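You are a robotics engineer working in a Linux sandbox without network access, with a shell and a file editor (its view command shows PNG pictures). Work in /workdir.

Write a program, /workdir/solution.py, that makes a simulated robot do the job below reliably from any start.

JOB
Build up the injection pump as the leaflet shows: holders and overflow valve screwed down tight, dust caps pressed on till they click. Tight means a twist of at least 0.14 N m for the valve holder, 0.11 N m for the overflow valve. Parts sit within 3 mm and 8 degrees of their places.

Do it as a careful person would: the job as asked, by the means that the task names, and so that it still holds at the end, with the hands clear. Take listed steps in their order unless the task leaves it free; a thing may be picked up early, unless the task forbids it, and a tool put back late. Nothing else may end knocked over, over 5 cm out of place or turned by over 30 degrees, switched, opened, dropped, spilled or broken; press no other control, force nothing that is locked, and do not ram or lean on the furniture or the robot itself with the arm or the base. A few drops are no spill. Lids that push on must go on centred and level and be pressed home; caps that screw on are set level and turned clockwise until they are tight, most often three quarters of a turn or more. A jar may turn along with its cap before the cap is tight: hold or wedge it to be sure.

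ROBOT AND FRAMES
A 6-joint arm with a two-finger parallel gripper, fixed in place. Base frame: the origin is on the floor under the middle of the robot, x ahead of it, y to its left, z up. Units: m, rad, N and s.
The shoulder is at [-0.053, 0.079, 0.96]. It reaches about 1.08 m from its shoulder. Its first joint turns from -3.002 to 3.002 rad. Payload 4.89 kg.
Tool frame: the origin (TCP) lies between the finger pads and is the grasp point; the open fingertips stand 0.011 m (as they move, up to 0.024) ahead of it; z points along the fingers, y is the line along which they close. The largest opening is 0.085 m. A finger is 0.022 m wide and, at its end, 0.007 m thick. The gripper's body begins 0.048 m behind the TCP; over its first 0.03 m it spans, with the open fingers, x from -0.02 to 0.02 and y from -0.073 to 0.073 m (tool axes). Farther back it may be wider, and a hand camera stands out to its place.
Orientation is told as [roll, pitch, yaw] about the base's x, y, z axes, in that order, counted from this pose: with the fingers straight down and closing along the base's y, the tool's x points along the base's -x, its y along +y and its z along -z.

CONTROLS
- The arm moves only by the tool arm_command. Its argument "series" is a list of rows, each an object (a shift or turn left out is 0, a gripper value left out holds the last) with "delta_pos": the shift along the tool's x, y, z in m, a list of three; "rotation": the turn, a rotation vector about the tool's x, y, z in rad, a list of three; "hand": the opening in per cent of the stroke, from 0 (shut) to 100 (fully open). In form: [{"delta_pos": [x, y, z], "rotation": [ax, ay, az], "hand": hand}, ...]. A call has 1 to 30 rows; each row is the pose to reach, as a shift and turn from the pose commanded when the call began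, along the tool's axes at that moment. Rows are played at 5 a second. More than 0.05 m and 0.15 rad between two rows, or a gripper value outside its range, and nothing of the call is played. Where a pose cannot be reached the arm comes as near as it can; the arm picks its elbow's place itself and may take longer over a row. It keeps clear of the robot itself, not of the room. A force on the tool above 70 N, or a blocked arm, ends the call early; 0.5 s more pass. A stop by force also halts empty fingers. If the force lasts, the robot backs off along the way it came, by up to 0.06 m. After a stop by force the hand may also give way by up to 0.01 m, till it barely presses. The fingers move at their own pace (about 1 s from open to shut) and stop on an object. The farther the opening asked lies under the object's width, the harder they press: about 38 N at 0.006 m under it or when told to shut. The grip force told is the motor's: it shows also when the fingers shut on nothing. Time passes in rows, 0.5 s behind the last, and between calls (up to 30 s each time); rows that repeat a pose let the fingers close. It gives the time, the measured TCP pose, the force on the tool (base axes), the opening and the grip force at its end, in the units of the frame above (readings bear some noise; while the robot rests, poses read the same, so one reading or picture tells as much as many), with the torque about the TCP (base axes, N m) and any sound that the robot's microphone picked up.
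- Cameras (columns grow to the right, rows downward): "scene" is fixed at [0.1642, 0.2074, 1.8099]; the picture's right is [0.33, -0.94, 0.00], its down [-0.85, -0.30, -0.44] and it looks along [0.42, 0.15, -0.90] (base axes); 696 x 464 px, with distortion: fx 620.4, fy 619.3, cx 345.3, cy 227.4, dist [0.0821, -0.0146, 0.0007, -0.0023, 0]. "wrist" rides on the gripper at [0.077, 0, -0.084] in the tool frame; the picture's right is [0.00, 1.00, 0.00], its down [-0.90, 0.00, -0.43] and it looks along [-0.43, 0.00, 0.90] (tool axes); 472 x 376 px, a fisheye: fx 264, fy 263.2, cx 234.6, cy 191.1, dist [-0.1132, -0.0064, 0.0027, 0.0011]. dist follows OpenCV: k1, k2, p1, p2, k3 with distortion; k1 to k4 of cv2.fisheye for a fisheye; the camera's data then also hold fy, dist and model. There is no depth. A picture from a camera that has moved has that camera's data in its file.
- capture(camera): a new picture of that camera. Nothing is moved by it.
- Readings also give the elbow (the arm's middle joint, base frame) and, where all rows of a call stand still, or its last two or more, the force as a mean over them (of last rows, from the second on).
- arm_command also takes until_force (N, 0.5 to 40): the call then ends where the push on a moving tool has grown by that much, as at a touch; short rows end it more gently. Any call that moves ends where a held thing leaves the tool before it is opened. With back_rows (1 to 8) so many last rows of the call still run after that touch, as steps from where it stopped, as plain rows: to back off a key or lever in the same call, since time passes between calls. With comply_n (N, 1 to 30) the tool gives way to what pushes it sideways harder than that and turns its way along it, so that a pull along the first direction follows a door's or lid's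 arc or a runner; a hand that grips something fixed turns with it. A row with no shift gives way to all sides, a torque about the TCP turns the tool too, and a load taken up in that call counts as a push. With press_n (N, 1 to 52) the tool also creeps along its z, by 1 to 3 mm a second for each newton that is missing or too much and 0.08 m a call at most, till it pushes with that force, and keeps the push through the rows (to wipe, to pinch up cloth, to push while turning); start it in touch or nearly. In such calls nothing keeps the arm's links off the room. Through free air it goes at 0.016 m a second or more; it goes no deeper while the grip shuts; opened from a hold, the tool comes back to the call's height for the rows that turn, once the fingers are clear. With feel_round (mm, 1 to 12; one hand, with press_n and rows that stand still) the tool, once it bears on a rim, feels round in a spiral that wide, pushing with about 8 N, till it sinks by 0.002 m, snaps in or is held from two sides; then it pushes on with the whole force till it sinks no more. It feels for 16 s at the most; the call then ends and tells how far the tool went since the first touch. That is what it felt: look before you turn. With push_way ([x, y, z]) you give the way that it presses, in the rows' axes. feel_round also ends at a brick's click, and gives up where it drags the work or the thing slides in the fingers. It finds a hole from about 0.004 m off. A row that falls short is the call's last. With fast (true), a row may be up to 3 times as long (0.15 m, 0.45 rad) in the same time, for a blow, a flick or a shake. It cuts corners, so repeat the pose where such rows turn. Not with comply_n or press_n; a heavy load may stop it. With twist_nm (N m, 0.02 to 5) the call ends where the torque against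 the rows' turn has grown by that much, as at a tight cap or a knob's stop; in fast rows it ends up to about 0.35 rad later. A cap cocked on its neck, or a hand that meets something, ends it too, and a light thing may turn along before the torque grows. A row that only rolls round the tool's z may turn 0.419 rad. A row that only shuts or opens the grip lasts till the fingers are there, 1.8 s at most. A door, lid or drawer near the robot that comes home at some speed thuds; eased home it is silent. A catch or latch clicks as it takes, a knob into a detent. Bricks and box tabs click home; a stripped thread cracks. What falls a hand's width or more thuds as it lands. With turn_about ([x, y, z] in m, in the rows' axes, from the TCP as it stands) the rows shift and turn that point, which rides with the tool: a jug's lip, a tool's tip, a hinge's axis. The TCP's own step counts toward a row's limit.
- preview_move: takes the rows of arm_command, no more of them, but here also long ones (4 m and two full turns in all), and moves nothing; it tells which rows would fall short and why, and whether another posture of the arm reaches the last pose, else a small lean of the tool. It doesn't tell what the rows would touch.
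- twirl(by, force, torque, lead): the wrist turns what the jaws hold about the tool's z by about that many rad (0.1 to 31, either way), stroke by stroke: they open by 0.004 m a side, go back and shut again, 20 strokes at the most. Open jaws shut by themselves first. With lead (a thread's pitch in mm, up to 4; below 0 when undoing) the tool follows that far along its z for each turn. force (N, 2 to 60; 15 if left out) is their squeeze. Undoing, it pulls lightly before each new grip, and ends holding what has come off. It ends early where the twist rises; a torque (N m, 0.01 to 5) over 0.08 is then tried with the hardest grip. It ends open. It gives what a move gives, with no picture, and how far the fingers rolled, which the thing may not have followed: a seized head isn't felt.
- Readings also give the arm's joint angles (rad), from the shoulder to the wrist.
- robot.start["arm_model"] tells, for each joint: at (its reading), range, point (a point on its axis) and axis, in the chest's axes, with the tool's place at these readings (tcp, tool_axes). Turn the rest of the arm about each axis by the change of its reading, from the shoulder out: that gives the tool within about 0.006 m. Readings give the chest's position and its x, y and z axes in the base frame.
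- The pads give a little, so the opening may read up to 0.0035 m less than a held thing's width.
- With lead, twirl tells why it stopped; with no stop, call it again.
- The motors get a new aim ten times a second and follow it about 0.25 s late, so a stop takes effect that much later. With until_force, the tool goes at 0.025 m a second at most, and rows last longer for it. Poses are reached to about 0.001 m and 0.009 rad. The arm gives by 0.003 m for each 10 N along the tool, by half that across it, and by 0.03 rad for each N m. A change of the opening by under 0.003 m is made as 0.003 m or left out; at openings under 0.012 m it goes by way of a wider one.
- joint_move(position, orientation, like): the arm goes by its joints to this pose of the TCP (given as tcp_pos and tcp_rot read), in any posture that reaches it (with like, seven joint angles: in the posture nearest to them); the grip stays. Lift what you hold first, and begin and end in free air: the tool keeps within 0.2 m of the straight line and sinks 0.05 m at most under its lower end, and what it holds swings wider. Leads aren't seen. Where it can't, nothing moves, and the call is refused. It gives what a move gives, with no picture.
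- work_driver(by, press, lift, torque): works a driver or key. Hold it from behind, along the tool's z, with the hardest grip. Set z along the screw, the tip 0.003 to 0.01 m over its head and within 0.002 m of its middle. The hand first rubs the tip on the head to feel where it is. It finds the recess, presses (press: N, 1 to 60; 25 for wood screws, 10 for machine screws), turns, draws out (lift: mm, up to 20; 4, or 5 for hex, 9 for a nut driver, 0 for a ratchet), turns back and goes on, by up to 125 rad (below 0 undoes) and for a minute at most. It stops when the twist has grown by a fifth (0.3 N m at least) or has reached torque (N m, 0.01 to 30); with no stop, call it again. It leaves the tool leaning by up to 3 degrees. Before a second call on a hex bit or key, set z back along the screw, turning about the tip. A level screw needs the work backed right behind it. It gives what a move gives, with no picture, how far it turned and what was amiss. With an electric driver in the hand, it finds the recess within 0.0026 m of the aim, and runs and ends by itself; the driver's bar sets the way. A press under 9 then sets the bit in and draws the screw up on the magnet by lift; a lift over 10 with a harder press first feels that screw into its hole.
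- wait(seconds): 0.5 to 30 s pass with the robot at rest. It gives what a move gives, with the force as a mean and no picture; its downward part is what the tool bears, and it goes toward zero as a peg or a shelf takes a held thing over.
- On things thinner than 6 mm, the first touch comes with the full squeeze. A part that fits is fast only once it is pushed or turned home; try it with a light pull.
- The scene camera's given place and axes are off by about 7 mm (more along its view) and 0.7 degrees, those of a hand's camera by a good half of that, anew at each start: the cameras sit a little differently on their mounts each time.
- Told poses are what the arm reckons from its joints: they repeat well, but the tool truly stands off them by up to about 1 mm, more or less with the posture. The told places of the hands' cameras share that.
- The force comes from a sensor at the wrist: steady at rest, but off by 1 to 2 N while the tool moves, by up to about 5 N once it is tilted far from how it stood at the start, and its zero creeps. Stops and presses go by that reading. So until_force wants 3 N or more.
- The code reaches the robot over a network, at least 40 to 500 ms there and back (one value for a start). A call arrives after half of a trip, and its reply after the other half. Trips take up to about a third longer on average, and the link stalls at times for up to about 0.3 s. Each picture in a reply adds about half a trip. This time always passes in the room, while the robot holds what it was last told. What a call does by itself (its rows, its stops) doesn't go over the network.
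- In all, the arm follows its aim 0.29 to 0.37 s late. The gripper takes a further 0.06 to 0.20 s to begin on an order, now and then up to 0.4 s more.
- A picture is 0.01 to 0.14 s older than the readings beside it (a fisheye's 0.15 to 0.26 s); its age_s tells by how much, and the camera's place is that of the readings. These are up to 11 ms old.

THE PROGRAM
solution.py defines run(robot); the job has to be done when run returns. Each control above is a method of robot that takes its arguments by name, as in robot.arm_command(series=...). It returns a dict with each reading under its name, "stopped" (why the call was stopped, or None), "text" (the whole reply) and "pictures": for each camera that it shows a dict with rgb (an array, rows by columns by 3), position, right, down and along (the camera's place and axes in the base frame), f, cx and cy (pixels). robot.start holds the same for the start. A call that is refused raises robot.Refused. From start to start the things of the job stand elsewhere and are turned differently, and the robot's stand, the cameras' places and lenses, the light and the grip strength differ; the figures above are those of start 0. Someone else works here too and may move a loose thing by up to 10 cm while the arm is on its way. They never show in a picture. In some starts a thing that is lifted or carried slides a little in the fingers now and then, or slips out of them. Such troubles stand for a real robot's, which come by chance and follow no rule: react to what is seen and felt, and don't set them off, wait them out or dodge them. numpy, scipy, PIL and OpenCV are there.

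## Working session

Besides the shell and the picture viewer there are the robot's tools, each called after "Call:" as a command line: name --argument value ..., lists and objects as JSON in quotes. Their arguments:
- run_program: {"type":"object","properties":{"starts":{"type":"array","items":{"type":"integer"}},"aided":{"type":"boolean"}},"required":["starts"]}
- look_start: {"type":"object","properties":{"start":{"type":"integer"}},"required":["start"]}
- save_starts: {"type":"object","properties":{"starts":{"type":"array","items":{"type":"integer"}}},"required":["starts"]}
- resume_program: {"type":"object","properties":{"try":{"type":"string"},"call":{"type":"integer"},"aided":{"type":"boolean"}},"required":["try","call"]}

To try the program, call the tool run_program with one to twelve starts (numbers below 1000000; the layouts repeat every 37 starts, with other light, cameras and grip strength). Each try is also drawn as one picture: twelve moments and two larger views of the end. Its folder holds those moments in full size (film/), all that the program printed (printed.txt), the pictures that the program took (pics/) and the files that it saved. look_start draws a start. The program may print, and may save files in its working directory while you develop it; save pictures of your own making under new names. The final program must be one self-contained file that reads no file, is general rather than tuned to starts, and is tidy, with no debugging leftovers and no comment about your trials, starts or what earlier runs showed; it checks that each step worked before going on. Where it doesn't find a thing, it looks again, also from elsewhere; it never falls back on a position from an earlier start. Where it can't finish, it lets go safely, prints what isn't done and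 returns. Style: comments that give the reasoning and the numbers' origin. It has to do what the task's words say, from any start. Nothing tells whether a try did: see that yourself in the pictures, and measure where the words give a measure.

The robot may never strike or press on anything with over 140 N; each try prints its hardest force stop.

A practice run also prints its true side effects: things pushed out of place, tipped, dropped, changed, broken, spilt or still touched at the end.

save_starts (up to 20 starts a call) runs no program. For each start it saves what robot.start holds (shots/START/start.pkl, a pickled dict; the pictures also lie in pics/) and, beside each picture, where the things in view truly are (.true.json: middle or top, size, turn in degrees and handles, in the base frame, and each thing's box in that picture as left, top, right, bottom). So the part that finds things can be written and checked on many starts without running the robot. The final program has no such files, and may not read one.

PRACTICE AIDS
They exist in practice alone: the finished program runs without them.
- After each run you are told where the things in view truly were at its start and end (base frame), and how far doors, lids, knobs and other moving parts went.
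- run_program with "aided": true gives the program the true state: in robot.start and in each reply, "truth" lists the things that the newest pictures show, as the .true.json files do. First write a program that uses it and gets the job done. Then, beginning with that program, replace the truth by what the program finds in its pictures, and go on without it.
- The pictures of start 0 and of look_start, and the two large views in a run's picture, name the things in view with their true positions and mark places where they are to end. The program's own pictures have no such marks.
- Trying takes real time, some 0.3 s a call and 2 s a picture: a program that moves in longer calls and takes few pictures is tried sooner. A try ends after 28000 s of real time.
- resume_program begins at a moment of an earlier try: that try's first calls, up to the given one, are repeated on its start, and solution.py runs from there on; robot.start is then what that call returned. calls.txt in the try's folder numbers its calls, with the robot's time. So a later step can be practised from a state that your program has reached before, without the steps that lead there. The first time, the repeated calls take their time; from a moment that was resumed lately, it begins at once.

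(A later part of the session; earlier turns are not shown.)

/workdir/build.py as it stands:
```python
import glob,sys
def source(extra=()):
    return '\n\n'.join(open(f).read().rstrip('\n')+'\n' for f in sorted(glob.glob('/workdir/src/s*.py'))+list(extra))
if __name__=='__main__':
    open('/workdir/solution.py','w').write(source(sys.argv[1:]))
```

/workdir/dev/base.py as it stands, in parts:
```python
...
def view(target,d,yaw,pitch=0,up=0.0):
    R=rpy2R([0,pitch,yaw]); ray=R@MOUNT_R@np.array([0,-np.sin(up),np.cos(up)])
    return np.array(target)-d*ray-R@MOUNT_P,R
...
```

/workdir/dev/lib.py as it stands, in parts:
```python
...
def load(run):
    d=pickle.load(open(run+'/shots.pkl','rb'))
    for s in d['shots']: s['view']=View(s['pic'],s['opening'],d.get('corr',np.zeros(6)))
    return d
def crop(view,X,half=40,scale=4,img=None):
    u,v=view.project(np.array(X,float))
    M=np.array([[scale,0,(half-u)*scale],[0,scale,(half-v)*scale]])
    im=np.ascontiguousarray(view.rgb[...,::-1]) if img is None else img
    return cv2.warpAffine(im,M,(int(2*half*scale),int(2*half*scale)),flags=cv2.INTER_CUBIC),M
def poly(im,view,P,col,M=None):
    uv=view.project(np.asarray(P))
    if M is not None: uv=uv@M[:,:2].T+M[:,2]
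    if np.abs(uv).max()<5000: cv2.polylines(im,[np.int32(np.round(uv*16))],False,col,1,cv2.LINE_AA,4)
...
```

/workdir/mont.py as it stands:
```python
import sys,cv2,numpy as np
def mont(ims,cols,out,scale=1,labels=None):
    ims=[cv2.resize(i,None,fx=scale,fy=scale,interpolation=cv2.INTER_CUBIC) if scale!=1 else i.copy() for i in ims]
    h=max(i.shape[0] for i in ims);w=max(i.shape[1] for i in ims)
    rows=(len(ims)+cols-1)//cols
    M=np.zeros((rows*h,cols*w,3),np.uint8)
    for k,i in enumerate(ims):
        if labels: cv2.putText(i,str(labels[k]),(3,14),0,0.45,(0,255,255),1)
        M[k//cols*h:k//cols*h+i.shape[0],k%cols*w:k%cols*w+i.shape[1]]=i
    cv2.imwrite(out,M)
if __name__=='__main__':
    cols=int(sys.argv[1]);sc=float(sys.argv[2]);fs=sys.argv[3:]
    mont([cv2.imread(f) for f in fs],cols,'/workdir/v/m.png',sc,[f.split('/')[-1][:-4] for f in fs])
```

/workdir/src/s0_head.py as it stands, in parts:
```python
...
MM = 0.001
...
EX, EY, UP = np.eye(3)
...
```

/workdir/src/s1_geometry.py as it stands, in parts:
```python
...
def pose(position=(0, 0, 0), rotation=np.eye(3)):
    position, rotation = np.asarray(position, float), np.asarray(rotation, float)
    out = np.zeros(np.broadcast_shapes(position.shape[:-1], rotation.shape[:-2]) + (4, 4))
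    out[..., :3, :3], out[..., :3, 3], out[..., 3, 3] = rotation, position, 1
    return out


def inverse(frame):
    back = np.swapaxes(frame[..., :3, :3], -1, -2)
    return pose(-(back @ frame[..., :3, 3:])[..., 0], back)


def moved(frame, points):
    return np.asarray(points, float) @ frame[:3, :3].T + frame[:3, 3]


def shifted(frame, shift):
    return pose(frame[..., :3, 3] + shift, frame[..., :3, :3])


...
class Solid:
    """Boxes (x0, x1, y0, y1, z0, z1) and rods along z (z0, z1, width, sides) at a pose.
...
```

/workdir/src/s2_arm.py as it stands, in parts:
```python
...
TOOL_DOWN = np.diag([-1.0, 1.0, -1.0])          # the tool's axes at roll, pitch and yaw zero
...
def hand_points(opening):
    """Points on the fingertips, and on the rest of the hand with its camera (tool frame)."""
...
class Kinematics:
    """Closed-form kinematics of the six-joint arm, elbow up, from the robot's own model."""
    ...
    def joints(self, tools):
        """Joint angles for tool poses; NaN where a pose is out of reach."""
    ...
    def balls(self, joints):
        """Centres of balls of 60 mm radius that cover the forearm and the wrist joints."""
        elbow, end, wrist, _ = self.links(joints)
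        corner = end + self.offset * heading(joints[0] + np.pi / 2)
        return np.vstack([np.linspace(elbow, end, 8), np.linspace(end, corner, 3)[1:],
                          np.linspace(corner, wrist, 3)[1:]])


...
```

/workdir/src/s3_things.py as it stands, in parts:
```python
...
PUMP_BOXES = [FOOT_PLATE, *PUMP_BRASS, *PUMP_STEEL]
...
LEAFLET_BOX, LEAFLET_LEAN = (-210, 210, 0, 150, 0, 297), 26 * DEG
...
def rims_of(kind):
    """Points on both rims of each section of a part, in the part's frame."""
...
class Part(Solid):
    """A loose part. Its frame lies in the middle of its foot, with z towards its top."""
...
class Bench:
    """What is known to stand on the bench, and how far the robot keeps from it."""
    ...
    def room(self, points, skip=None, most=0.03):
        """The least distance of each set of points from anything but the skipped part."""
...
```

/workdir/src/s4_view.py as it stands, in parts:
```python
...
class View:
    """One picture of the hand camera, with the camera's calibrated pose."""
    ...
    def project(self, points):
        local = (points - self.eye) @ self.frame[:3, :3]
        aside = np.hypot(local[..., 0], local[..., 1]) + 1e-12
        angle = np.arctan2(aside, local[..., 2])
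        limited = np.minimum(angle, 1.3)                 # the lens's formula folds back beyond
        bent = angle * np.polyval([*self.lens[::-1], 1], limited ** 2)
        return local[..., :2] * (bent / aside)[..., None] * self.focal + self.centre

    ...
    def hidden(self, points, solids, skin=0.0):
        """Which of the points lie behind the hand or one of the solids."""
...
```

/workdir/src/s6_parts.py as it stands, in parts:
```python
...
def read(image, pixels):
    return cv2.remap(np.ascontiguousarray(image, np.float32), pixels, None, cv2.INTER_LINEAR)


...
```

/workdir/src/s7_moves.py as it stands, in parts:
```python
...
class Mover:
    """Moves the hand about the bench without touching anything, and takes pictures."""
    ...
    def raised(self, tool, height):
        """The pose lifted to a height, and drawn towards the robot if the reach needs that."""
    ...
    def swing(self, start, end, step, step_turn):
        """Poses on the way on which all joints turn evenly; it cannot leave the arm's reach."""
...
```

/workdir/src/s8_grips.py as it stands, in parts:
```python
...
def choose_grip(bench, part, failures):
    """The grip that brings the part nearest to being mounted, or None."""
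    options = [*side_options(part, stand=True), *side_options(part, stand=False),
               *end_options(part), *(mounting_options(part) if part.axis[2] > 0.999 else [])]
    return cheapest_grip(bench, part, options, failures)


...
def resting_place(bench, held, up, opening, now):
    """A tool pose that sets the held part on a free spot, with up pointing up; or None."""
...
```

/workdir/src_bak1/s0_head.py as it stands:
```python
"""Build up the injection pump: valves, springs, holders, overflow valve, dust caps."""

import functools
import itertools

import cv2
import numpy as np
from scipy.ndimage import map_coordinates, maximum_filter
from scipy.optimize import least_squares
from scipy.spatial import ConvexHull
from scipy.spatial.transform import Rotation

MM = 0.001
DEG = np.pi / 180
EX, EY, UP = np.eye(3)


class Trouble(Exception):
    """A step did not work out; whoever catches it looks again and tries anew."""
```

```bash
cd /workdir && cat >> dev/lib.py <<'E'
def LOG(*a): pass
def stream(run):
    f=open(f'/workdir/runs/{run}/shots.stream','rb'); out=[]
    while True:
        try: out.append(pickle.load(f))
        except Exception: return out
def bench_at(S,n):
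    d=[s for s in S if 'state' in s and s['n']<=n][-1]
    b=Bench(Kinematics(S[0]['start'])); b.pump=Solid(d['pump'],PUMP_BOXES); b.height=d['pump'][2,3]
    b.boards=[Solid(f,x) for f,x in d['boards']]; b.top=Solid(d['pump'],d['top']); b.leaflet=Solid(d['leaflet'],[LEAFLET_BOX]); b.wood=d['wood']
    b.parts=[Part(k,f) for k,f in d['parts']]; b.corr=d['corr']; return b
def view_at(run,S,n):
    s=[s for s in S if 'pic' in s and s['n']==n][0]; corr=[x for x in S if 'state' in x][-1]['corr']
    rgb=cv2.imread(f'/workdir/runs/{run}/pics/{n:03d}_wrist.png')[...,::-1]
    v=View(dict(s['pic'],rgb=rgb),s['opening'],corr); v.truth=s['truth']; return v
def tool_at(run,n):
    import re
    for l in open(f'/workdir/runs/{run}/log.txt'):
        if l.startswith(f'{n} ['):
            p=eval(re.search(r'tcp_pos=(\[.*?\])',l)[1]); r=eval(re.search(r'tcp_rot=(\[.*?\])',l)[1])
            return pose(p,Rotation.from_euler('xyz',r).as_matrix()@TOOL_DOWN)
def overlay(view,part,half=45,scale=2.2):
    im,M=crop(view,part.middle,half,scale)
    for rim in view.project(moved(part.frame,rims_of(part.kind))):
        uv=rim@M[:,:2].T+M[:,2]; cv2.polylines(im,[cv2.convexHull(np.int32(uv*16))],True,(255,0,255),1,cv2.LINE_AA,4)
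    return im
E
cat > dev/t19.py <<'E'
exec(open('/workdir/dev/lib.py').read())
run='009_start24'; S=stream(run); b=bench_at(S,540); K=b.kinematics
p=[p for p in b.parts if p.kind=='overflow'][0]; g=choose_grip(b,p,[]); b.parts.remove(p)
now=shifted(g.tool,0.05*UP); T=resting_place(b,g.held,g.up,0.032,now); T=shifted(T,0.04*UP)
print(K.joints(now),K.joints(T))
m=Mover.__new__(Mover); m.kinematics=K; m.bench=b
for h in (0.11,0.22):
  a,c=m.raised(now,b.height+h),m.raised(T,b.height+h)
  for t in m.swing(a,c,0.02,0.1)[::2]:
    j=K.joints(t); body=moved(t,hand_points(0.022)[1]); balls=K.balls(j)
    print(h,t[:3,3],j.round(2),'%.0f %.0f %.0f'%(b.room(body)*1000,(b.room(balls,most=.09)-.06)*1000,(np.linalg.norm(body[::5,None]-balls[:8],axis=-1).min()-.06)*1000))
E
python3 dev/t19.py; ls runs/009_start24/pics | tail -3; grep capture runs/009_start24/log.txt | tail -1
```

```text
[-0.2902  0.5605  1.9597  2.7787  1.1102 -1.0342] [ 0.3567  0.7791  1.7157  2.3321  2.6103 -1.3827]
0.11 [0.7056 0.0625 0.8371] [-0.26  0.51  1.94  2.68  1.19 -1.05] 30 30 110
0.11 [0.6959 0.0697 0.816 ] [-0.19  0.53  1.91  2.64  1.34 -1.09] 30 30 102
0.11 [0.6857 0.0751 0.8002] [-0.13  0.55  1.89  2.59  1.49 -1.12] 30 30 93
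0.11 [0.6761 0.0793 0.79  ] [-0.06  0.57  1.87  2.55  1.64 -1.16] 30 30 76
0.11 [0.6678 0.083  0.7853] [ 0.    0.59  1.84  2.5   1.79 -1.19] 30 30 58
0.11 [0.6615 0.0873 0.7863] [ 0.07  0.61  1.82  2.46  1.94 -1.23] 30 30 41
0.11 [0.6576 0.0933 0.7926] [ 0.13  0.64  1.8   2.42  2.09 -1.26] 30 30 26
0.11 [0.6561 0.1021 0.8039] [ 0.19  0.66  1.77  2.37  2.24 -1.3 ] 30 30 14
0.11 [0.6569 0.115  0.8195] [ 0.26  0.68  1.75  2.33  2.39 -1.33] 30 30 9
0.11 [0.6595 0.133  0.8387] [ 0.32  0.7   1.73  2.28  2.54 -1.37] 30 30 11
0.22 [0.7055 0.0625 0.9471] [-0.26  0.32  1.85  2.41  1.19 -1.05] 30 30 110
0.22 [0.6957 0.0697 0.9262] [-0.19  0.35  1.83  2.37  1.34 -1.09] 30 30 102
0.22 [0.6855 0.0752 0.9105] [-0.13  0.37  1.81  2.33  1.49 -1.12] 30 30 93
0.22 [0.6758 0.0793 0.9003] [-0.06  0.39  1.79  2.29  1.64 -1.16] 30 30 76
0.22 [0.6675 0.083  0.8957] [ 0.    0.41  1.77  2.25  1.79 -1.19] 30 30 58
0.22 [0.6612 0.0873 0.8967] [ 0.07  0.43  1.75  2.21  1.94 -1.23] 30 30 41
0.22 [0.6573 0.0932 0.903 ] [ 0.13  0.46  1.73  2.17  2.09 -1.26] 30 30 26
0.22 [0.6559 0.1021 0.9142] [ 0.19  0.48  1.71  2.13  2.24 -1.3 ] 30 30 14
0.22 [0.6568 0.115  0.9297] [ 0.26  0.5   1.69  2.09  2.39 -1.33] 30 30 9
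0.22 [0.6594 0.133  0.9488] [ 0.32  0.52  1.67  2.05  2.54 -1.37] 30 30 11
589_wrist.png
594_wrist.json
594_wrist.png
536 [1496] capture ['wrist'] -> 
```

```bash
cd /workdir && python3 - <<'E'
f='dev/lib.py'; s=open(f).read()
s=s.replace('''    rgb=cv2.imread(f'/workdir/runs/{run}/pics/{n:03d}_wrist.png')[...,::-1]
''','''    k=[x['n'] for x in S if 'pic' in x].index(n)
    rgb=cv2.imread(sorted(glob.glob(f'/workdir/runs/{run}/pics/*_wrist.png'),key=lambda p:int(os.path.basename(p).split('_')[0]))[k+1])[...,::-1]
''')
open(f,'w').write(s)
E
grep -E "twirl \[" runs/009_start8/log.txt | sed -E 's/contact_force.*opening/op/' | cut -c1-220 | head -4; sed -n '684,686p' runs/009_start8/calls.txt; wc -l runs/009_start8/calls.txt; ls runs/009_start8/pics | wc -l; grep -c capture runs/009_start8/log.txt
cat > dev/t20.py <<'E'
exec(open('/workdir/dev/lib.py').read())
run='009_start19'; S=stream(run); ims=[]
N=[s['n'] for s in S if 'pic' in s]
seen=[]
for s in S:
    if 'state' in s:
        b=bench_at(S,s['n'])
        for p in b.parts:
            loc=moved(inverse(b.pump.frame),p.middle)
            if loc[1]>0.09 and all(np.linalg.norm(p.middle-q)>0.02 for q in seen):
                seen.append(p.middle); print(s['n'],p.kind,(loc*1000).round(),(moved(inverse(b.leaflet.frame),p.middle)*1000).round())
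                V=[view_at(run,S,n) for n in N if n<=s['n']][-(2 if s['n']>60 else 12):]
                v=min(V,key=lambda v:np.linalg.norm(v.project(p.middle)-v.centre))
                ims.append(overlay(v,p,70,2))
print(b.top.boxes*1000)
cv2.imwrite('/tmp/a.png',np.vstack([np.hstack((ims+[ims[0]*0]*8)[i:i+4]) for i in (0,4)]))
E
python3 dev/t20.py
```

```text
349 [781] twirl [28, 15, 0.22, np.int64(2)] -> clock=653.4 tcp_pos=[0.7402, 0.301, 0.8888] tcp_rot=[0.003, -0.014, -2.353] op=0.0376 gripper_force=0.1 fingers rolled=19.548 strokes=7
358 [824] twirl [28, 15, 0.22, np.int64(2)] -> stopped=the twist at the wrist rose to the torque asked for clock=691.2 tcp_pos=[0.7405, 0.3015, 0.893] tcp_rot=[-0.007, 0.0, -0.719] op=0.042 gripper_force=0.1 fingers roll
405 [1045] twirl [28, 15, 0.22, np.int64(2)] -> clock=843.7 tcp_pos=[0.7361, 0.2534, 0.8895] tcp_rot=[-0.004, 0.019, -2.521] op=0.0376 gripper_force=0.1 fingers rolled=19.722 strokes=7
414 [1071] twirl [28, 15, 0.22, np.int64(2)] -> stopped=the twist at the wrist rose to the torque asked for clock=881.7 tcp_pos=[0.7362, 0.2531, 0.8929] tcp_rot=[0.003, 0.003, -0.651] op=0.0397 gripper_force=0.0 fingers 
684 1596.3 s arm_command
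685 1596.4 s capture
686 1597.4 s arm_command
870 runs/009_start8/calls.txt
398
197
40 valve [-211.  103.   15.] [-147.  -51.   -8.]
40 valve [164. 184.   8.] [228.  25.  21.]
40 valve [180. 275.   7.] [244. 107.  60.]
173 valve [159. 213.   7.] [223.  52.  34.]
182 valve [159. 267.   7.] [223. 100.  57.]
182 valve [159. 310.   8.] [222. 139.  76.]
182 valve [152. 336.   8.] [216. 162.  87.]
208 overflow [161. 433.  10.] [225. 249. 132.]
208 valve [321. 436.   7.] [384. 252. 131.]
208 overflow [249. 434.  10.] [313. 249. 132.]
222 overflow [378. 433.  11.] [442. 247. 133.]
222 valve [347. 433.   8.] [411. 249. 130.]
222 valve [284. 431.   8.] [347. 247. 129.]
241 overflow [431. 432.  10.] [494. 248. 132.]
241 valve [402. 442.   7.] [465. 257. 134.]
[[[-591.  609.]
  [-270.  450.]
  [  -5.    0.]]]
```

View /tmp/a.png

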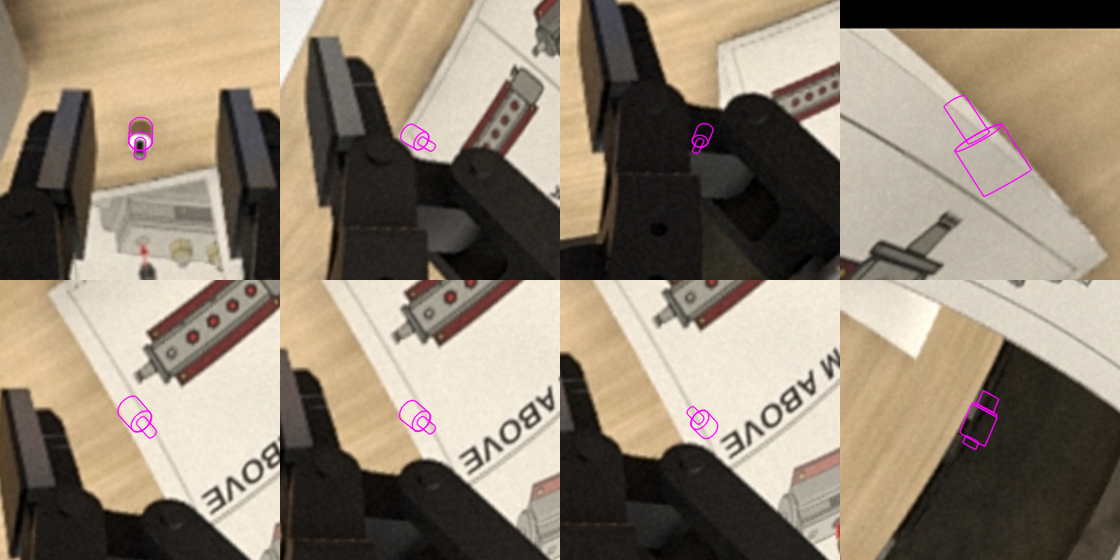

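```bash
cd /workdir && cat > dev/t21.py <<'E'
exec(open('/workdir/dev/lib.py').read())
ims=[]
for run in ('009_start19','009_start0','009_start8','009_start24'):
    S=stream(run); n0=[s['n'] for s in S if 'state' in s][0]; b=bench_at(S,n0)
    V=[view_at(run,S,s['n']) for s in S if 'pic' in s and s['n']<=n0][2:]
    T=[t for s in S if 'pic' in s for t in s['truth'] if t['name']=='leaflet'][0]
    print(run,T,moved(inverse(b.leaflet.frame),T['centre'])*1000)
    for x in (-210,210):
        c=moved(b.leaflet.frame,[x*MM,0,0.02]); v=min(V,key=lambda v:np.linalg.norm(v.project(c)-v.centre+[0,60])+1000*v.hidden(c[None],[b.pump])[0])
        im,M=crop(v,c,90,1.5)
        poly(im,v,moved(b.leaflet.frame,np.vstack([np.linspace([-210,0,297],[-210,0,0],20),np.linspace([-210,0,0],[210,0,0],20),np.linspace([210,0,0],[210,0,297],20)])*MM),(255,0,255),M); ims.append(im)
cv2.imwrite('/tmp/a.png',np.vstack([np.hstack(ims[i:i+4]) for i in (0,4)]))
E
python3 dev/t21.py; cp solution.py /tmp/sol_keep.py; cat > solution.py <<'E'
import numpy as np
def run(robot):
    def show(tag,o): print(tag,o['tcp_pos'],o['contact_force'],o.get('mean force'),o.get('heard'),str(o['stopped'])[:200],o['clock']); return o
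    def mv(d,n=1,**k): return robot.arm_command(series=[{'delta_pos':list(np.array(d)*(i+1)/n/1000)} for i in range(n)],**k)
    show('start',robot.start)
    for off in ((0,0),(0.8,0.8),(-1.6,0),(0,-1.6),(2.5,0)):
        z0=robot.start['tcp_pos'][2]
        mv([*off,0])
        for F in (4,8,12):
            o=show(f'{off} F{F}',mv([0,0,14],14,until_force=F))
            if o['tcp_pos'][2]<z0-0.012: break
        if o['tcp_pos'][2]>z0-0.012:
            o=show('feel',robot.arm_command(series=[{'delta_pos':[0,0,0]}]*5,press_n=8,feel_round=3)); print([l for l in o['text'].split('\n') if 'feel' in l or 'touch' in l or 'sank' in l])
        o=mv([0,0,(o['tcp_pos'][2]-z0)*1000],2)
        e=(np.array(robot.start['tcp_pos'])-o['tcp_pos'])*1000; a=o['tcp_rot'][2]
        mv([-(e[0]*np.cos(a)+e[1]*np.sin(a)),-e[0]*np.sin(a)+e[1]*np.cos(a),-e[2]])
E
```

```text
Traceback (most recent call last):
  File "/workdir/dev/t21.py", line 6, in <module>
    T=[t for s in S if 'pic' in s for t in s['truth'] if t['name']=='leaflet'][0]
      ~~~~~~~~~~~~~~~~~~~~~~~~~~~~~~~~~~~~~~~~~~~~~~~~~~~~~~~~~~~~~~~~~~~~~~~~^^^
IndexError: list index out of range
```

View /tmp/a.png

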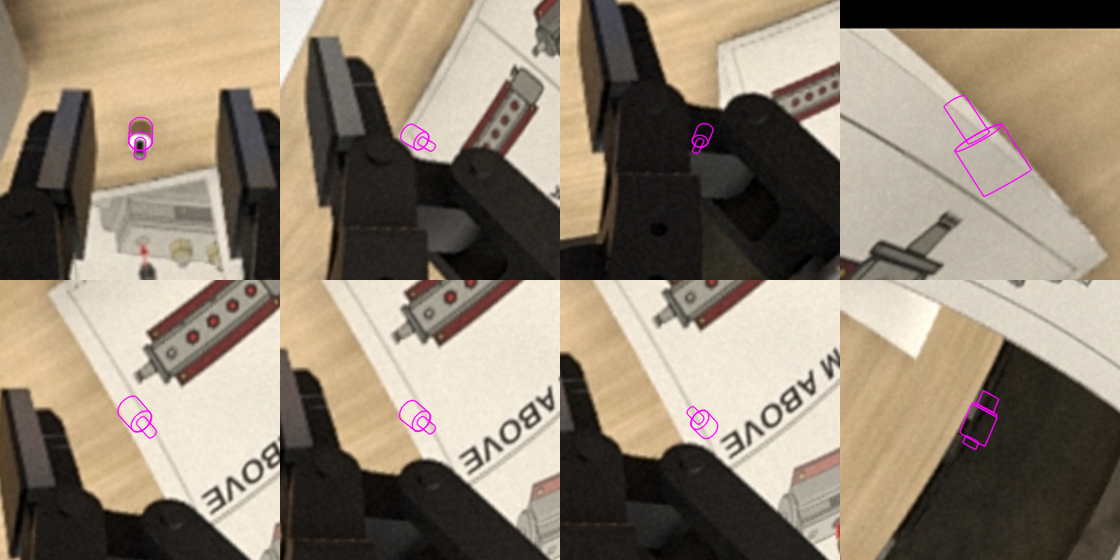

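Call:
resume_program --try "009_start8" --call 683

```text
start 8: the program ran to its end; ended at 1650 s after 30 calls; force stops 0; side effects: ip cap1 is still touched; picture: runs/010_start8/film.png
truly, at the start (base frame, m): delivery valve middle [0.61, 0.238, 0.755], turned 16.0 degrees; delivery spring middle [0.778, 0.462, 0.75], turned -166.0 degrees; delivery valve middle [0.532, 0.272, 0.755], turned -36.0 degrees; delivery spring middle [0.601, 0.587, 0.76], turned -55.0 degrees; delivery valve middle [0.703, 0.455, 0.747], turned 95.0 degrees; delivery spring middle [0.747, 0.606, 0.75], turned 158.0 degrees; delivery valve middle [0.519, 0.228, 0.755], turned 68.0 degrees; delivery spring middle [0.65, 0.291, 0.75], turned -106.0 degrees; valve holder middle [0.596, 0.303, 0.752], turned -122.0 degrees; dust cap middle [0.664, 0.255, 0.748], turned 86.0 degrees; valve holder middle [0.607, -0.151, 0.762], turned 172.0 degrees; dust cap middle [0.52, -0.088, 0.758], turned -78.0 degrees; valve holder middle [0.544, 0.141, 0.752], turned -94.0 degrees; dust cap middle [0.459, -0.048, 0.749], turned -55.0 degrees; valve holder middle [0.525, 0.049, 0.762], turned 33.0 degrees; dust cap middle [0.591, 0.173, 0.749], turned 145.0 degrees
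truly, at the end (base frame, m): valve holder middle [0.735, 0.254, 0.87], turned 35.0 degrees; dust cap middle [0.664, 0.255, 0.748], turned 86.0 degrees; valve holder middle [0.727, 0.158, 0.87], turned -25.0 degrees; dust cap middle [0.734, 0.254, 0.907], turned 48.0 degrees; valve holder middle [0.74, 0.301, 0.87], turned -129.0 degrees; dust cap middle [0.459, -0.048, 0.749], turned -55.0 degrees; valve holder middle [0.731, 0.206, 0.87], turned 7.0 degrees; dust cap middle [0.74, 0.301, 0.889], turned -130.0 degrees; overflow valve middle [0.722, 0.108, 0.866], turned -41.0 degrees; leaflet middle [0.977, 0.165, 0.873], turned -86.0 degrees; parts board middle [0.611, 0.484, 0.749], turned -95.0 degrees; parts board middle [0.564, -0.024, 0.748], turned -95.0 degrees
355, 0.2543, 0.9118] [0.0, 0.3, 2.0] [1.43, 0.29, 6.08] None stopped in row 5: it sank and bears again, or is held from two sides; the commanded pose is now the measured one 1614.2
['the tool went since the first touch: [0.0005, 0.0009, -0.0091]', 'stopped in row 5: it sank and bears again, or is held from two sides; the commanded pose is now the measured one']
(-1.6, 0) F4 [0.7356, 0.2557, 0.9225] [0.4, 0.1, 0.3] None None stopped in row 10: the force on the tool changed by as much as was asked; the commanded pose now lies on the row's line, as far along as the tool got 1619.7
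(-1.6, 0) F8 [0.7355, 0.2557, 0.922] [0.1, -0.2, 0.5] None None stopped in row 7: the force on the tool changed by as much as was asked; the commanded pose now lies on the row's line, as far along as the tool got 1621.6
(-1.6, 0) F12 [0.7356, 0.2559, 0.9153] [0.8, 0.0, 0.6] None None stopped in row 10: the force on the tool changed by as much as was asked; the commanded pose now lies on the row's line, as far along as the tool got 1624.1
(0, -1.6) F4 [0.7358, 0.2552, 0.9221] [0.4, 0.6, 0.1] None None stopped in row 10: the force on the tool changed by as much as was asked; the commanded pose now lies on the row's line, as far along as the tool got 1629.5
(0, -1.6) F8 [0.7357, 0.2551, 0.9131] [0.4, 1.5, 1.1] None None stopped in row 14: the force on the tool changed by as much as was asked; the commanded pose now lies on the row's line, as far along as the tool got 1633.1
(2.5, 0) F4 [0.7353, 0.2516, 0.9234] [0.4, 0.3, 0.5] None None stopped in row 9: the force on the tool changed by as much as was asked; the commanded pose now lies on the row's line, as far along as the tool got 1638.4
(2.5, 0) F8 [0.7353, 0.2516, 0.9233] [0.0, 0.5, 1.0] None None stopped in row 6: the force on the tool changed by as much as was asked; the commanded pose now lies on the row's line, as far along as the tool got 1640.2
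(2.5, 0) F12 [0.7352, 0.2516, 0.9225] [0.4, 0.0, 0.5] None None stopped in row 9: the force on the tool changed by as much as was asked; the commanded pose now lies on the row's line, as far along as the tool got 1642.5
feel [0.7357, 0.253, 0.9133] [0.3, 0.6, 1.7] [-0.89, 0.74, 6.74] None stopped in row 5: it sank and bears again, or is held from two sides; the commanded pose is now the measured one 1647.6
['the tool went since the first touch: [0.0005, 0.0017, -0.0089]', 'stopped in row 5: it sank and bears again, or is held from two sides; the commanded pose is now the measured one']
```

```bash
cd /workdir && ls && wc -l src/*.py && cat build.py && cat src/s0_head.py src/s1_geometry.py src/s2_arm.py
```

```text
build.py
dev
mont.py
pics
runs
shots
solution.py
src
src_bak1
start0
v
   24 src/s0_head.py
  133 src/s1_geometry.py
  184 src/s2_arm.py
  132 src/s3_things.py
   77 src/s4_view.py
  100 src/s5_pump.py
  421 src/s6_parts.py
  205 src/s7_moves.py
  195 src/s8_grips.py
  412 src/s9_job.py
 1883 total
import glob,sys
def source(extra=()):
    return '\n\n'.join(open(f).read().rstrip('\n')+'\n' for f in sorted(glob.glob('/workdir/src/s*.py'))+list(extra))
if __name__=='__main__':
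    open('/workdir/solution.py','w').write(source(sys.argv[1:]))
"""Build up the injection pump: valves, springs, holders, overflow valve, dust caps."""

import contextlib
import functools
import itertools

import cv2
import numpy as np
from scipy.ndimage import map_coordinates, maximum_filter
from scipy.optimize import least_squares
from scipy.spatial import ConvexHull
from scipy.spatial.transform import Rotation

MM = 0.001
DEG = np.pi / 180
EX, EY, UP = np.eye(3)


class Trouble(Exception):
    """A step did not work out; whoever catches it looks again and tries anew."""


class GiveUp(Exception):
    """The job cannot be finished."""
# ---------------------------------------------------------------------------------------------
# Geometry. Poses are 4 x 4 matrices, lengths metres; tables of dimensions are in millimetres.
# ---------------------------------------------------------------------------------------------

def unit(v):
    v = np.asarray(v, float)
    return v / (np.linalg.norm(v, axis=-1, keepdims=True) + 1e-12)


def turn(vector):
    return Rotation.from_rotvec(vector).as_matrix()


def turn_of(matrix):
    return Rotation.from_matrix(matrix).as_rotvec()


def pose(position=(0, 0, 0), rotation=np.eye(3)):
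    position, rotation = np.asarray(position, float), np.asarray(rotation, float)
    out = np.zeros(np.broadcast_shapes(position.shape[:-1], rotation.shape[:-2]) + (4, 4))
    out[..., :3, :3], out[..., :3, 3], out[..., 3, 3] = rotation, position, 1
    return out


def inverse(frame):
    back = np.swapaxes(frame[..., :3, :3], -1, -2)
    return pose(-(back @ frame[..., :3, 3:])[..., 0], back)


def moved(frame, points):
    return np.asarray(points, float) @ frame[:3, :3].T + frame[:3, 3]


def shifted(frame, shift):
    return pose(frame[..., :3, 3] + shift, frame[..., :3, :3])


def heading(angle):
    return np.stack([np.cos(angle), np.sin(angle), np.zeros_like(angle)], -1)


def angle_between(a, b):
    return np.arccos(np.clip(np.sum(unit(a) * unit(b), -1), -1, 1))


def gap_between(a, b):
    """Distance and angle between two poses."""
    return (np.linalg.norm(a[:3, 3] - b[:3, 3]),
            np.linalg.norm(turn_of(a[:3, :3].T @ b[:3, :3])))


def line(start, end, step=0.04, step_turn=0.13):
    """Poses along the straight way from start (left out) to end."""
    distance, angle = gap_between(start, end)
    count = max(1, int(np.ceil(max(distance / step, angle / step_turn))))
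    share = np.arange(1, count + 1)[:, None] / count
    swing = turn_of(start[:3, :3].T @ end[:3, :3])
    return pose(start[:3, 3] + share * (end[:3, 3] - start[:3, 3]),
                start[:3, :3] @ turn(share * swing))


def climb(score, start, steps, halvings=4):
    """Go uphill from start, one number at a time, in ever shorter steps."""
    best = np.array(start, float)
    top = score(best)
    for size in 0.5 ** np.arange(halvings + 1):
        for _ in range(12):
            before = top
            for step in np.diag(steps)[np.flatnonzero(steps)] * size:
                for trial in (best + step, best - step):
                    value = score(trial)
                    if value > top:
                        best, top = trial, value
                        break
            if top == before:
                break
    return best, top


def box_points(x0, x1, y0, y1, z0, z1, step):
    """Points on the faces of a box that is given in millimetres."""
    ticks = [np.linspace(a, b, int(np.ceil((b - a) / step)) + 1)
             for a, b in ((x0, x1), (y0, y1), (z0, z1))]
    grid = np.stack(np.meshgrid(*ticks), -1).reshape(-1, 3)
    outer = np.isclose(grid, [x0, y0, z0]) | np.isclose(grid, [x1, y1, z1])
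    return grid[outer.any(1)] * MM


class Solid:
    """Boxes (x0, x1, y0, y1, z0, z1) and rods along z (z0, z1, width, sides) at a pose.

    A rod with 6 sides is a hexagon whose width is across its flats, one of which faces x.
    """

    def __init__(self, frame, boxes=(), rods=()):
        self.frame = frame
        self.boxes = np.reshape(boxes, (-1, 3, 2)) * MM
        self.rods = [(z0 * MM, z1 * MM, width * MM / 2, sides) for z0, z1, width, sides in rods]
        around = [[(-1.16 * r, 1.16 * r)] * 2 + [(z0, z1)] for z0, z1, r, _ in self.rods]
        every = np.array([*self.boxes, *around])
        self.low, self.high = every[..., 0].min(0), every[..., 1].max(0)

    def near(self, points, margin):
        """Which of the points lie within the margin of the box round the whole solid."""
        local = (points - self.frame[:3, 3]) @ self.frame[:3, :3]
        return np.all((local > self.low - margin) & (local < self.high + margin), -1)

    def distance(self, points):
        """How far each point is from the solid; below zero inside it."""
        local = (points - self.frame[:3, 3]) @ self.frame[:3, :3]
        x, y, z = np.moveaxis(local, -1, 0)
        excesses = [[np.maximum(low - c, c - high) for c, (low, high) in zip((x, y, z), box)]
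                    for box in self.boxes]
        for z0, z1, radius, sides in self.rods:
            out = np.maximum(abs(x), abs(x) / 2 + abs(y) * 0.866) if sides else np.hypot(x, y)
            excesses.append([out - radius, np.maximum(z0 - z, z - z1)])
        best = np.full(x.shape, np.inf)
        for excess in map(np.array, excesses):
            outside = np.sqrt((np.maximum(excess, 0) ** 2).sum(0))
            best = np.minimum(best, outside + np.minimum(excess.max(0), 0))
        return best

    def reach(self, eye, rays, skin=0.0):
        """How far each ray runs from the eye till it meets one of the boxes; inf if never."""
        start = moved(inverse(self.frame), eye)
        pace = 1 / (np.moveaxis(rays @ self.frame[:3, :3], -1, 0) + 1e-12).astype(np.float32)
        best = np.full(rays.shape[:-1], np.inf, np.float32)
        for box in self.boxes + [-skin, skin] - start[:, None]:
            slabs = [(p * np.float32(low), p * np.float32(high)) for p, (low, high) in zip(pace, box)]
            enter = np.maximum.reduce([np.minimum(*slab) for slab in slabs])
            leave = np.minimum.reduce([np.maximum(*slab) for slab in slabs])
            best = np.where((enter < leave) & (leave > 0), np.minimum(best, enter), best)
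        return best
# ---------------------------------------------------------------------------------------------
# The robot: its shape, its reach and its moves.
# ---------------------------------------------------------------------------------------------

STROKE = 0.085
TOOL_DOWN = np.diag([-1.0, 1.0, -1.0])          # the tool's axes at roll, pitch and yaw zero
# The hand camera as the robot reports it: 25.5 degrees towards the fingers.
CAMERA_MOUNT = pose([0.0777, -0.0006, -0.0853],
                    turn(-25.5 * DEG * EY) @ turn(90 * DEG * UP))


def fingertip(opening):
    """How far the fingertips stand ahead of the TCP: they swing on links of 57 mm."""
    return -0.0325 + np.sqrt(0.057 ** 2 - (opening / 2 - 0.006) ** 2)


def finger_boxes(opening):
    """One finger in the tool frame (mm), as measured in the hand camera's pictures."""
    tip, face = fingertip(opening) / MM, opening / 2 / MM
    return [(-11, 11, face, face + 7, tip - 10, tip),
            (-11, 11, face, face + 12.5, tip - 42, tip - 10),
            (-19.5, 19.5, face, face + 16, -60, tip - 42),
            (-14, 14, face + 16, face + 33, -60, tip - 44)]


@functools.cache
def hand_points(opening):
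    """Points on the fingertips, and on the rest of the hand with its camera (tool frame)."""
    tip, shank, knuckle, link = finger_boxes(opening)
    wide = max(65, link[3])
    along = np.linspace(0, 1, 6)[:, None] * MM
    lever = [np.array([x, link[3], link[5]]) * (MM - along) + np.array([x, wide, -63]) * along
             for x in (-14, 0, 14)]
    tips = np.vstack([box_points(*tip, 2.8), box_points(*shank, 4.5)])
    side = np.vstack([box_points(*knuckle, 8), box_points(*link, 9), *lever])
    ring = heading(np.arange(16) * np.pi / 8) * 0.041
    body = [box_points(-14, 14, -wide, wide, -95, -63, 14),
            box_points(-20, 20, -25, 25, -63, -48, 14),
            *[ring + z * UP for z in np.arange(-0.2, -0.075, 0.02)],
            box_points(-62, -36, -22, 22, -135, -88, 14),              # the cable box
            box_points(40, 80, -6, 6, -134, -116, 12),                 # the camera's stalk
            moved(CAMERA_MOUNT, box_points(-16, 16, -16, 16, -36, 0, 9))]
    mirror = np.array([1, -1, 1])
    return np.vstack([tips, tips * mirror]), np.vstack([side, side * mirror, *body])


def hand_solid(tool, opening):
    """What of the hand can stand in its own camera's view."""
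    one = finger_boxes(opening) + [(-20, 20, 0, 76, -95, fingertip(opening) / MM - 58)]
    other = [(x0, x1, -y1, -y0, z0, z1) for x0, x1, y0, y1, z0, z1 in one]
    return Solid(tool, one + other)


class Kinematics:
    """Closed-form kinematics of the six-joint arm, elbow up, from the robot's own model."""

    def __init__(self, start):
        model = start["arm_model"]
        points = np.array(model["point"]) + start["chest position"]
        side, last = np.array(model["axis"])[[1, 6]]
        wrist = points[6] + last * ((points[5] - points[6]) @ last)

        def length(a, b):
            return np.linalg.norm(a - b - side * ((a - b) @ side))

        self.base = np.array([*points[0, :2], points[1, 2]])
        self.offset = (wrist - self.base) @ side
        self.upper, self.fore = length(points[3], points[1]), length(points[4], points[3])
        self.knuckle = length(wrist, points[4])
        self.tool = np.linalg.norm(np.array(model["tcp"]) + start["chest position"] - wrist)
        # Keep off the joints' ends, off the stretched elbow and off the wrist's dead point.
        self.limits = np.array(model["range"])[[0, 1, 3, 4, 5, 6]] + [0.08, -0.08]
        self.limits[2, 0], self.limits[4] = 0.18, (0.35, np.pi - 0.35)

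    def joints(self, tools):
        """Joint angles for tool poses; NaN where a pose is out of reach."""
        z, y = tools[..., :3, 2], tools[..., :3, 1]
        wrist = tools[..., :3, 3] - self.tool * z - self.base
        with np.errstate(invalid="ignore"):
            q1 = (np.arctan2(wrist[..., 1], wrist[..., 0])
                  - np.arcsin(self.offset / np.hypot(wrist[..., 0], wrist[..., 1])))
            out, side = heading(q1), heading(q1 + np.pi / 2)
            link = unit(np.cross(z, side))
            end = wrist - self.knuckle * link
            reach, height = np.sum(end * out, -1), end[..., 2]
            q3 = np.arccos((reach ** 2 + height ** 2 - self.upper ** 2 - self.fore ** 2)
                           / (2 * self.upper * self.fore))
            q2 = np.arctan2(reach, height) - np.arctan2(self.fore * np.sin(q3),
                                                        self.upper + self.fore * np.cos(q3))
            q4 = q2 + q3 + np.pi / 2 - np.arctan2(np.sum(link * out, -1), link[..., 2])
            q6 = np.arctan2(np.sum(np.cross(side, y) * z, -1), np.sum(side * y, -1))
            return np.stack([q1, q2, q3, q4, angle_between(z, side), q6], -1)

    def allowed(self, joints, slack=0.0):
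        low, high = self.limits.T
        return np.all((joints > low - slack) & (joints < high + slack), -1)

    def links(self, joints):
        """The elbow, the forearm's end, the wrist's centre and the tool pose."""
        q1, q2, q3, q4, q5, q6 = np.moveaxis(joints[..., None], -2, 0)
        out, side = heading(q1[..., 0]), heading(q1[..., 0] + np.pi / 2)

        def leaning(angle):
            return np.sin(angle) * out + np.cos(angle) * UP

        elbow = self.base + self.upper * leaning(q2)
        end = elbow + self.fore * leaning(q2 + q3)
        link = leaning(q2 + q3 - q4 + np.pi / 2)
        wrist = end + self.offset * side + self.knuckle * link
        z = np.cos(q5) * side + np.sin(q5) * np.cross(side, link)
        y = np.cos(q6) * np.cross(link, z) + np.sin(q6) * link
        return elbow, end, wrist, pose(wrist + self.tool * z,
                                       np.stack([np.cross(y, z), y, z], -1))

    def balls(self, joints):
        """Centres of balls of 60 mm radius that cover the forearm and the wrist joints."""
        elbow, end, wrist, _ = self.links(joints)
        corner = end + self.offset * heading(joints[0] + np.pi / 2)
        return np.vstack([np.linspace(elbow, end, 8), np.linspace(end, corner, 3)[1:],
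                          np.linspace(corner, wrist, 3)[1:]])


class Arm:
    """Plays paths on the robot and keeps its last readings."""

    def __init__(self, robot):
        self.robot = robot
        self.kinematics = Kinematics(robot.start)
        self.clicks = 0
        self.take(robot.start)

    def take(self, reply):
        self.clicks += any(sound in str(reply.get("heard")) for sound in ("snap", "click"))
        self.tool = pose(reply["tcp_pos"],
                         Rotation.from_euler("xyz", reply["tcp_rot"]).as_matrix() @ TOOL_DOWN)
        self.opening = reply["opening"]
        return reply

    def play(self, path, opening=None, **options):
        """Go through the poses; returns why the move was stopped, or None.

        Rows count from the measured pose, so a short move also takes out what the last one
        fell short by.
        """
        path = list(path)
        while path:
            steps = inverse(self.tool) @ np.array(path[:30])
            swings = turn_of(steps[:, :3, :3])
            # A rotation vector flips at half a turn, so one call stays well under that.
            count = max(1, int(np.cumprod(np.linalg.norm(swings, axis=1) < 2.8).sum()))
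            rows = [{"delta_pos": step[:3, 3].tolist(), "rotation": swing.tolist()}
                    for step, swing in zip(steps[:count], swings)]
            if opening is not None:
                rows[0]["hand"] = float(np.clip(100 * opening / STROKE, 0, 100))
            try:
                reply = self.take(self.robot.arm_command(series=rows, **options))
            except self.robot.Refused as refusal:
                raise Trouble(f"a move was refused: {refusal}") from None
            if reply["stopped"]:
                return reply["stopped"]
            path = path[count:]
            if path:
                path = list(line(self.tool, path[0])) + path[1:]
        return None

    def go(self, goal, step=0.04, **options):
        return self.play(line(self.tool, goal, step), **options)

    def settle(self, goal, within=0.25 * MM, tries=5):
        """Correct the pose till the reading agrees with the goal. The joints stick and then
        jump by some tenths of a millimetre, so only a share of a small error is asked for."""
        for _ in range(tries):
            error = goal[:3, 3] - self.tool[:3, 3]
            distance, angle = gap_between(self.tool, goal)
            if np.hypot(*error[:2]) < within and abs(error[2]) < 0.5 * MM and angle < 0.012:
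                break
            aim = goal if angle > 0.006 else pose(goal[:3, 3], self.tool[:3, :3])
            self.go(shifted(aim, -0.25 * error) if distance < MM else aim)

    def set_fingers(self, opening):
        self.play([self.tool], opening=opening)

    def picture(self):
        return self.robot.capture(camera="wrist")["pictures"]["wrist"]
```

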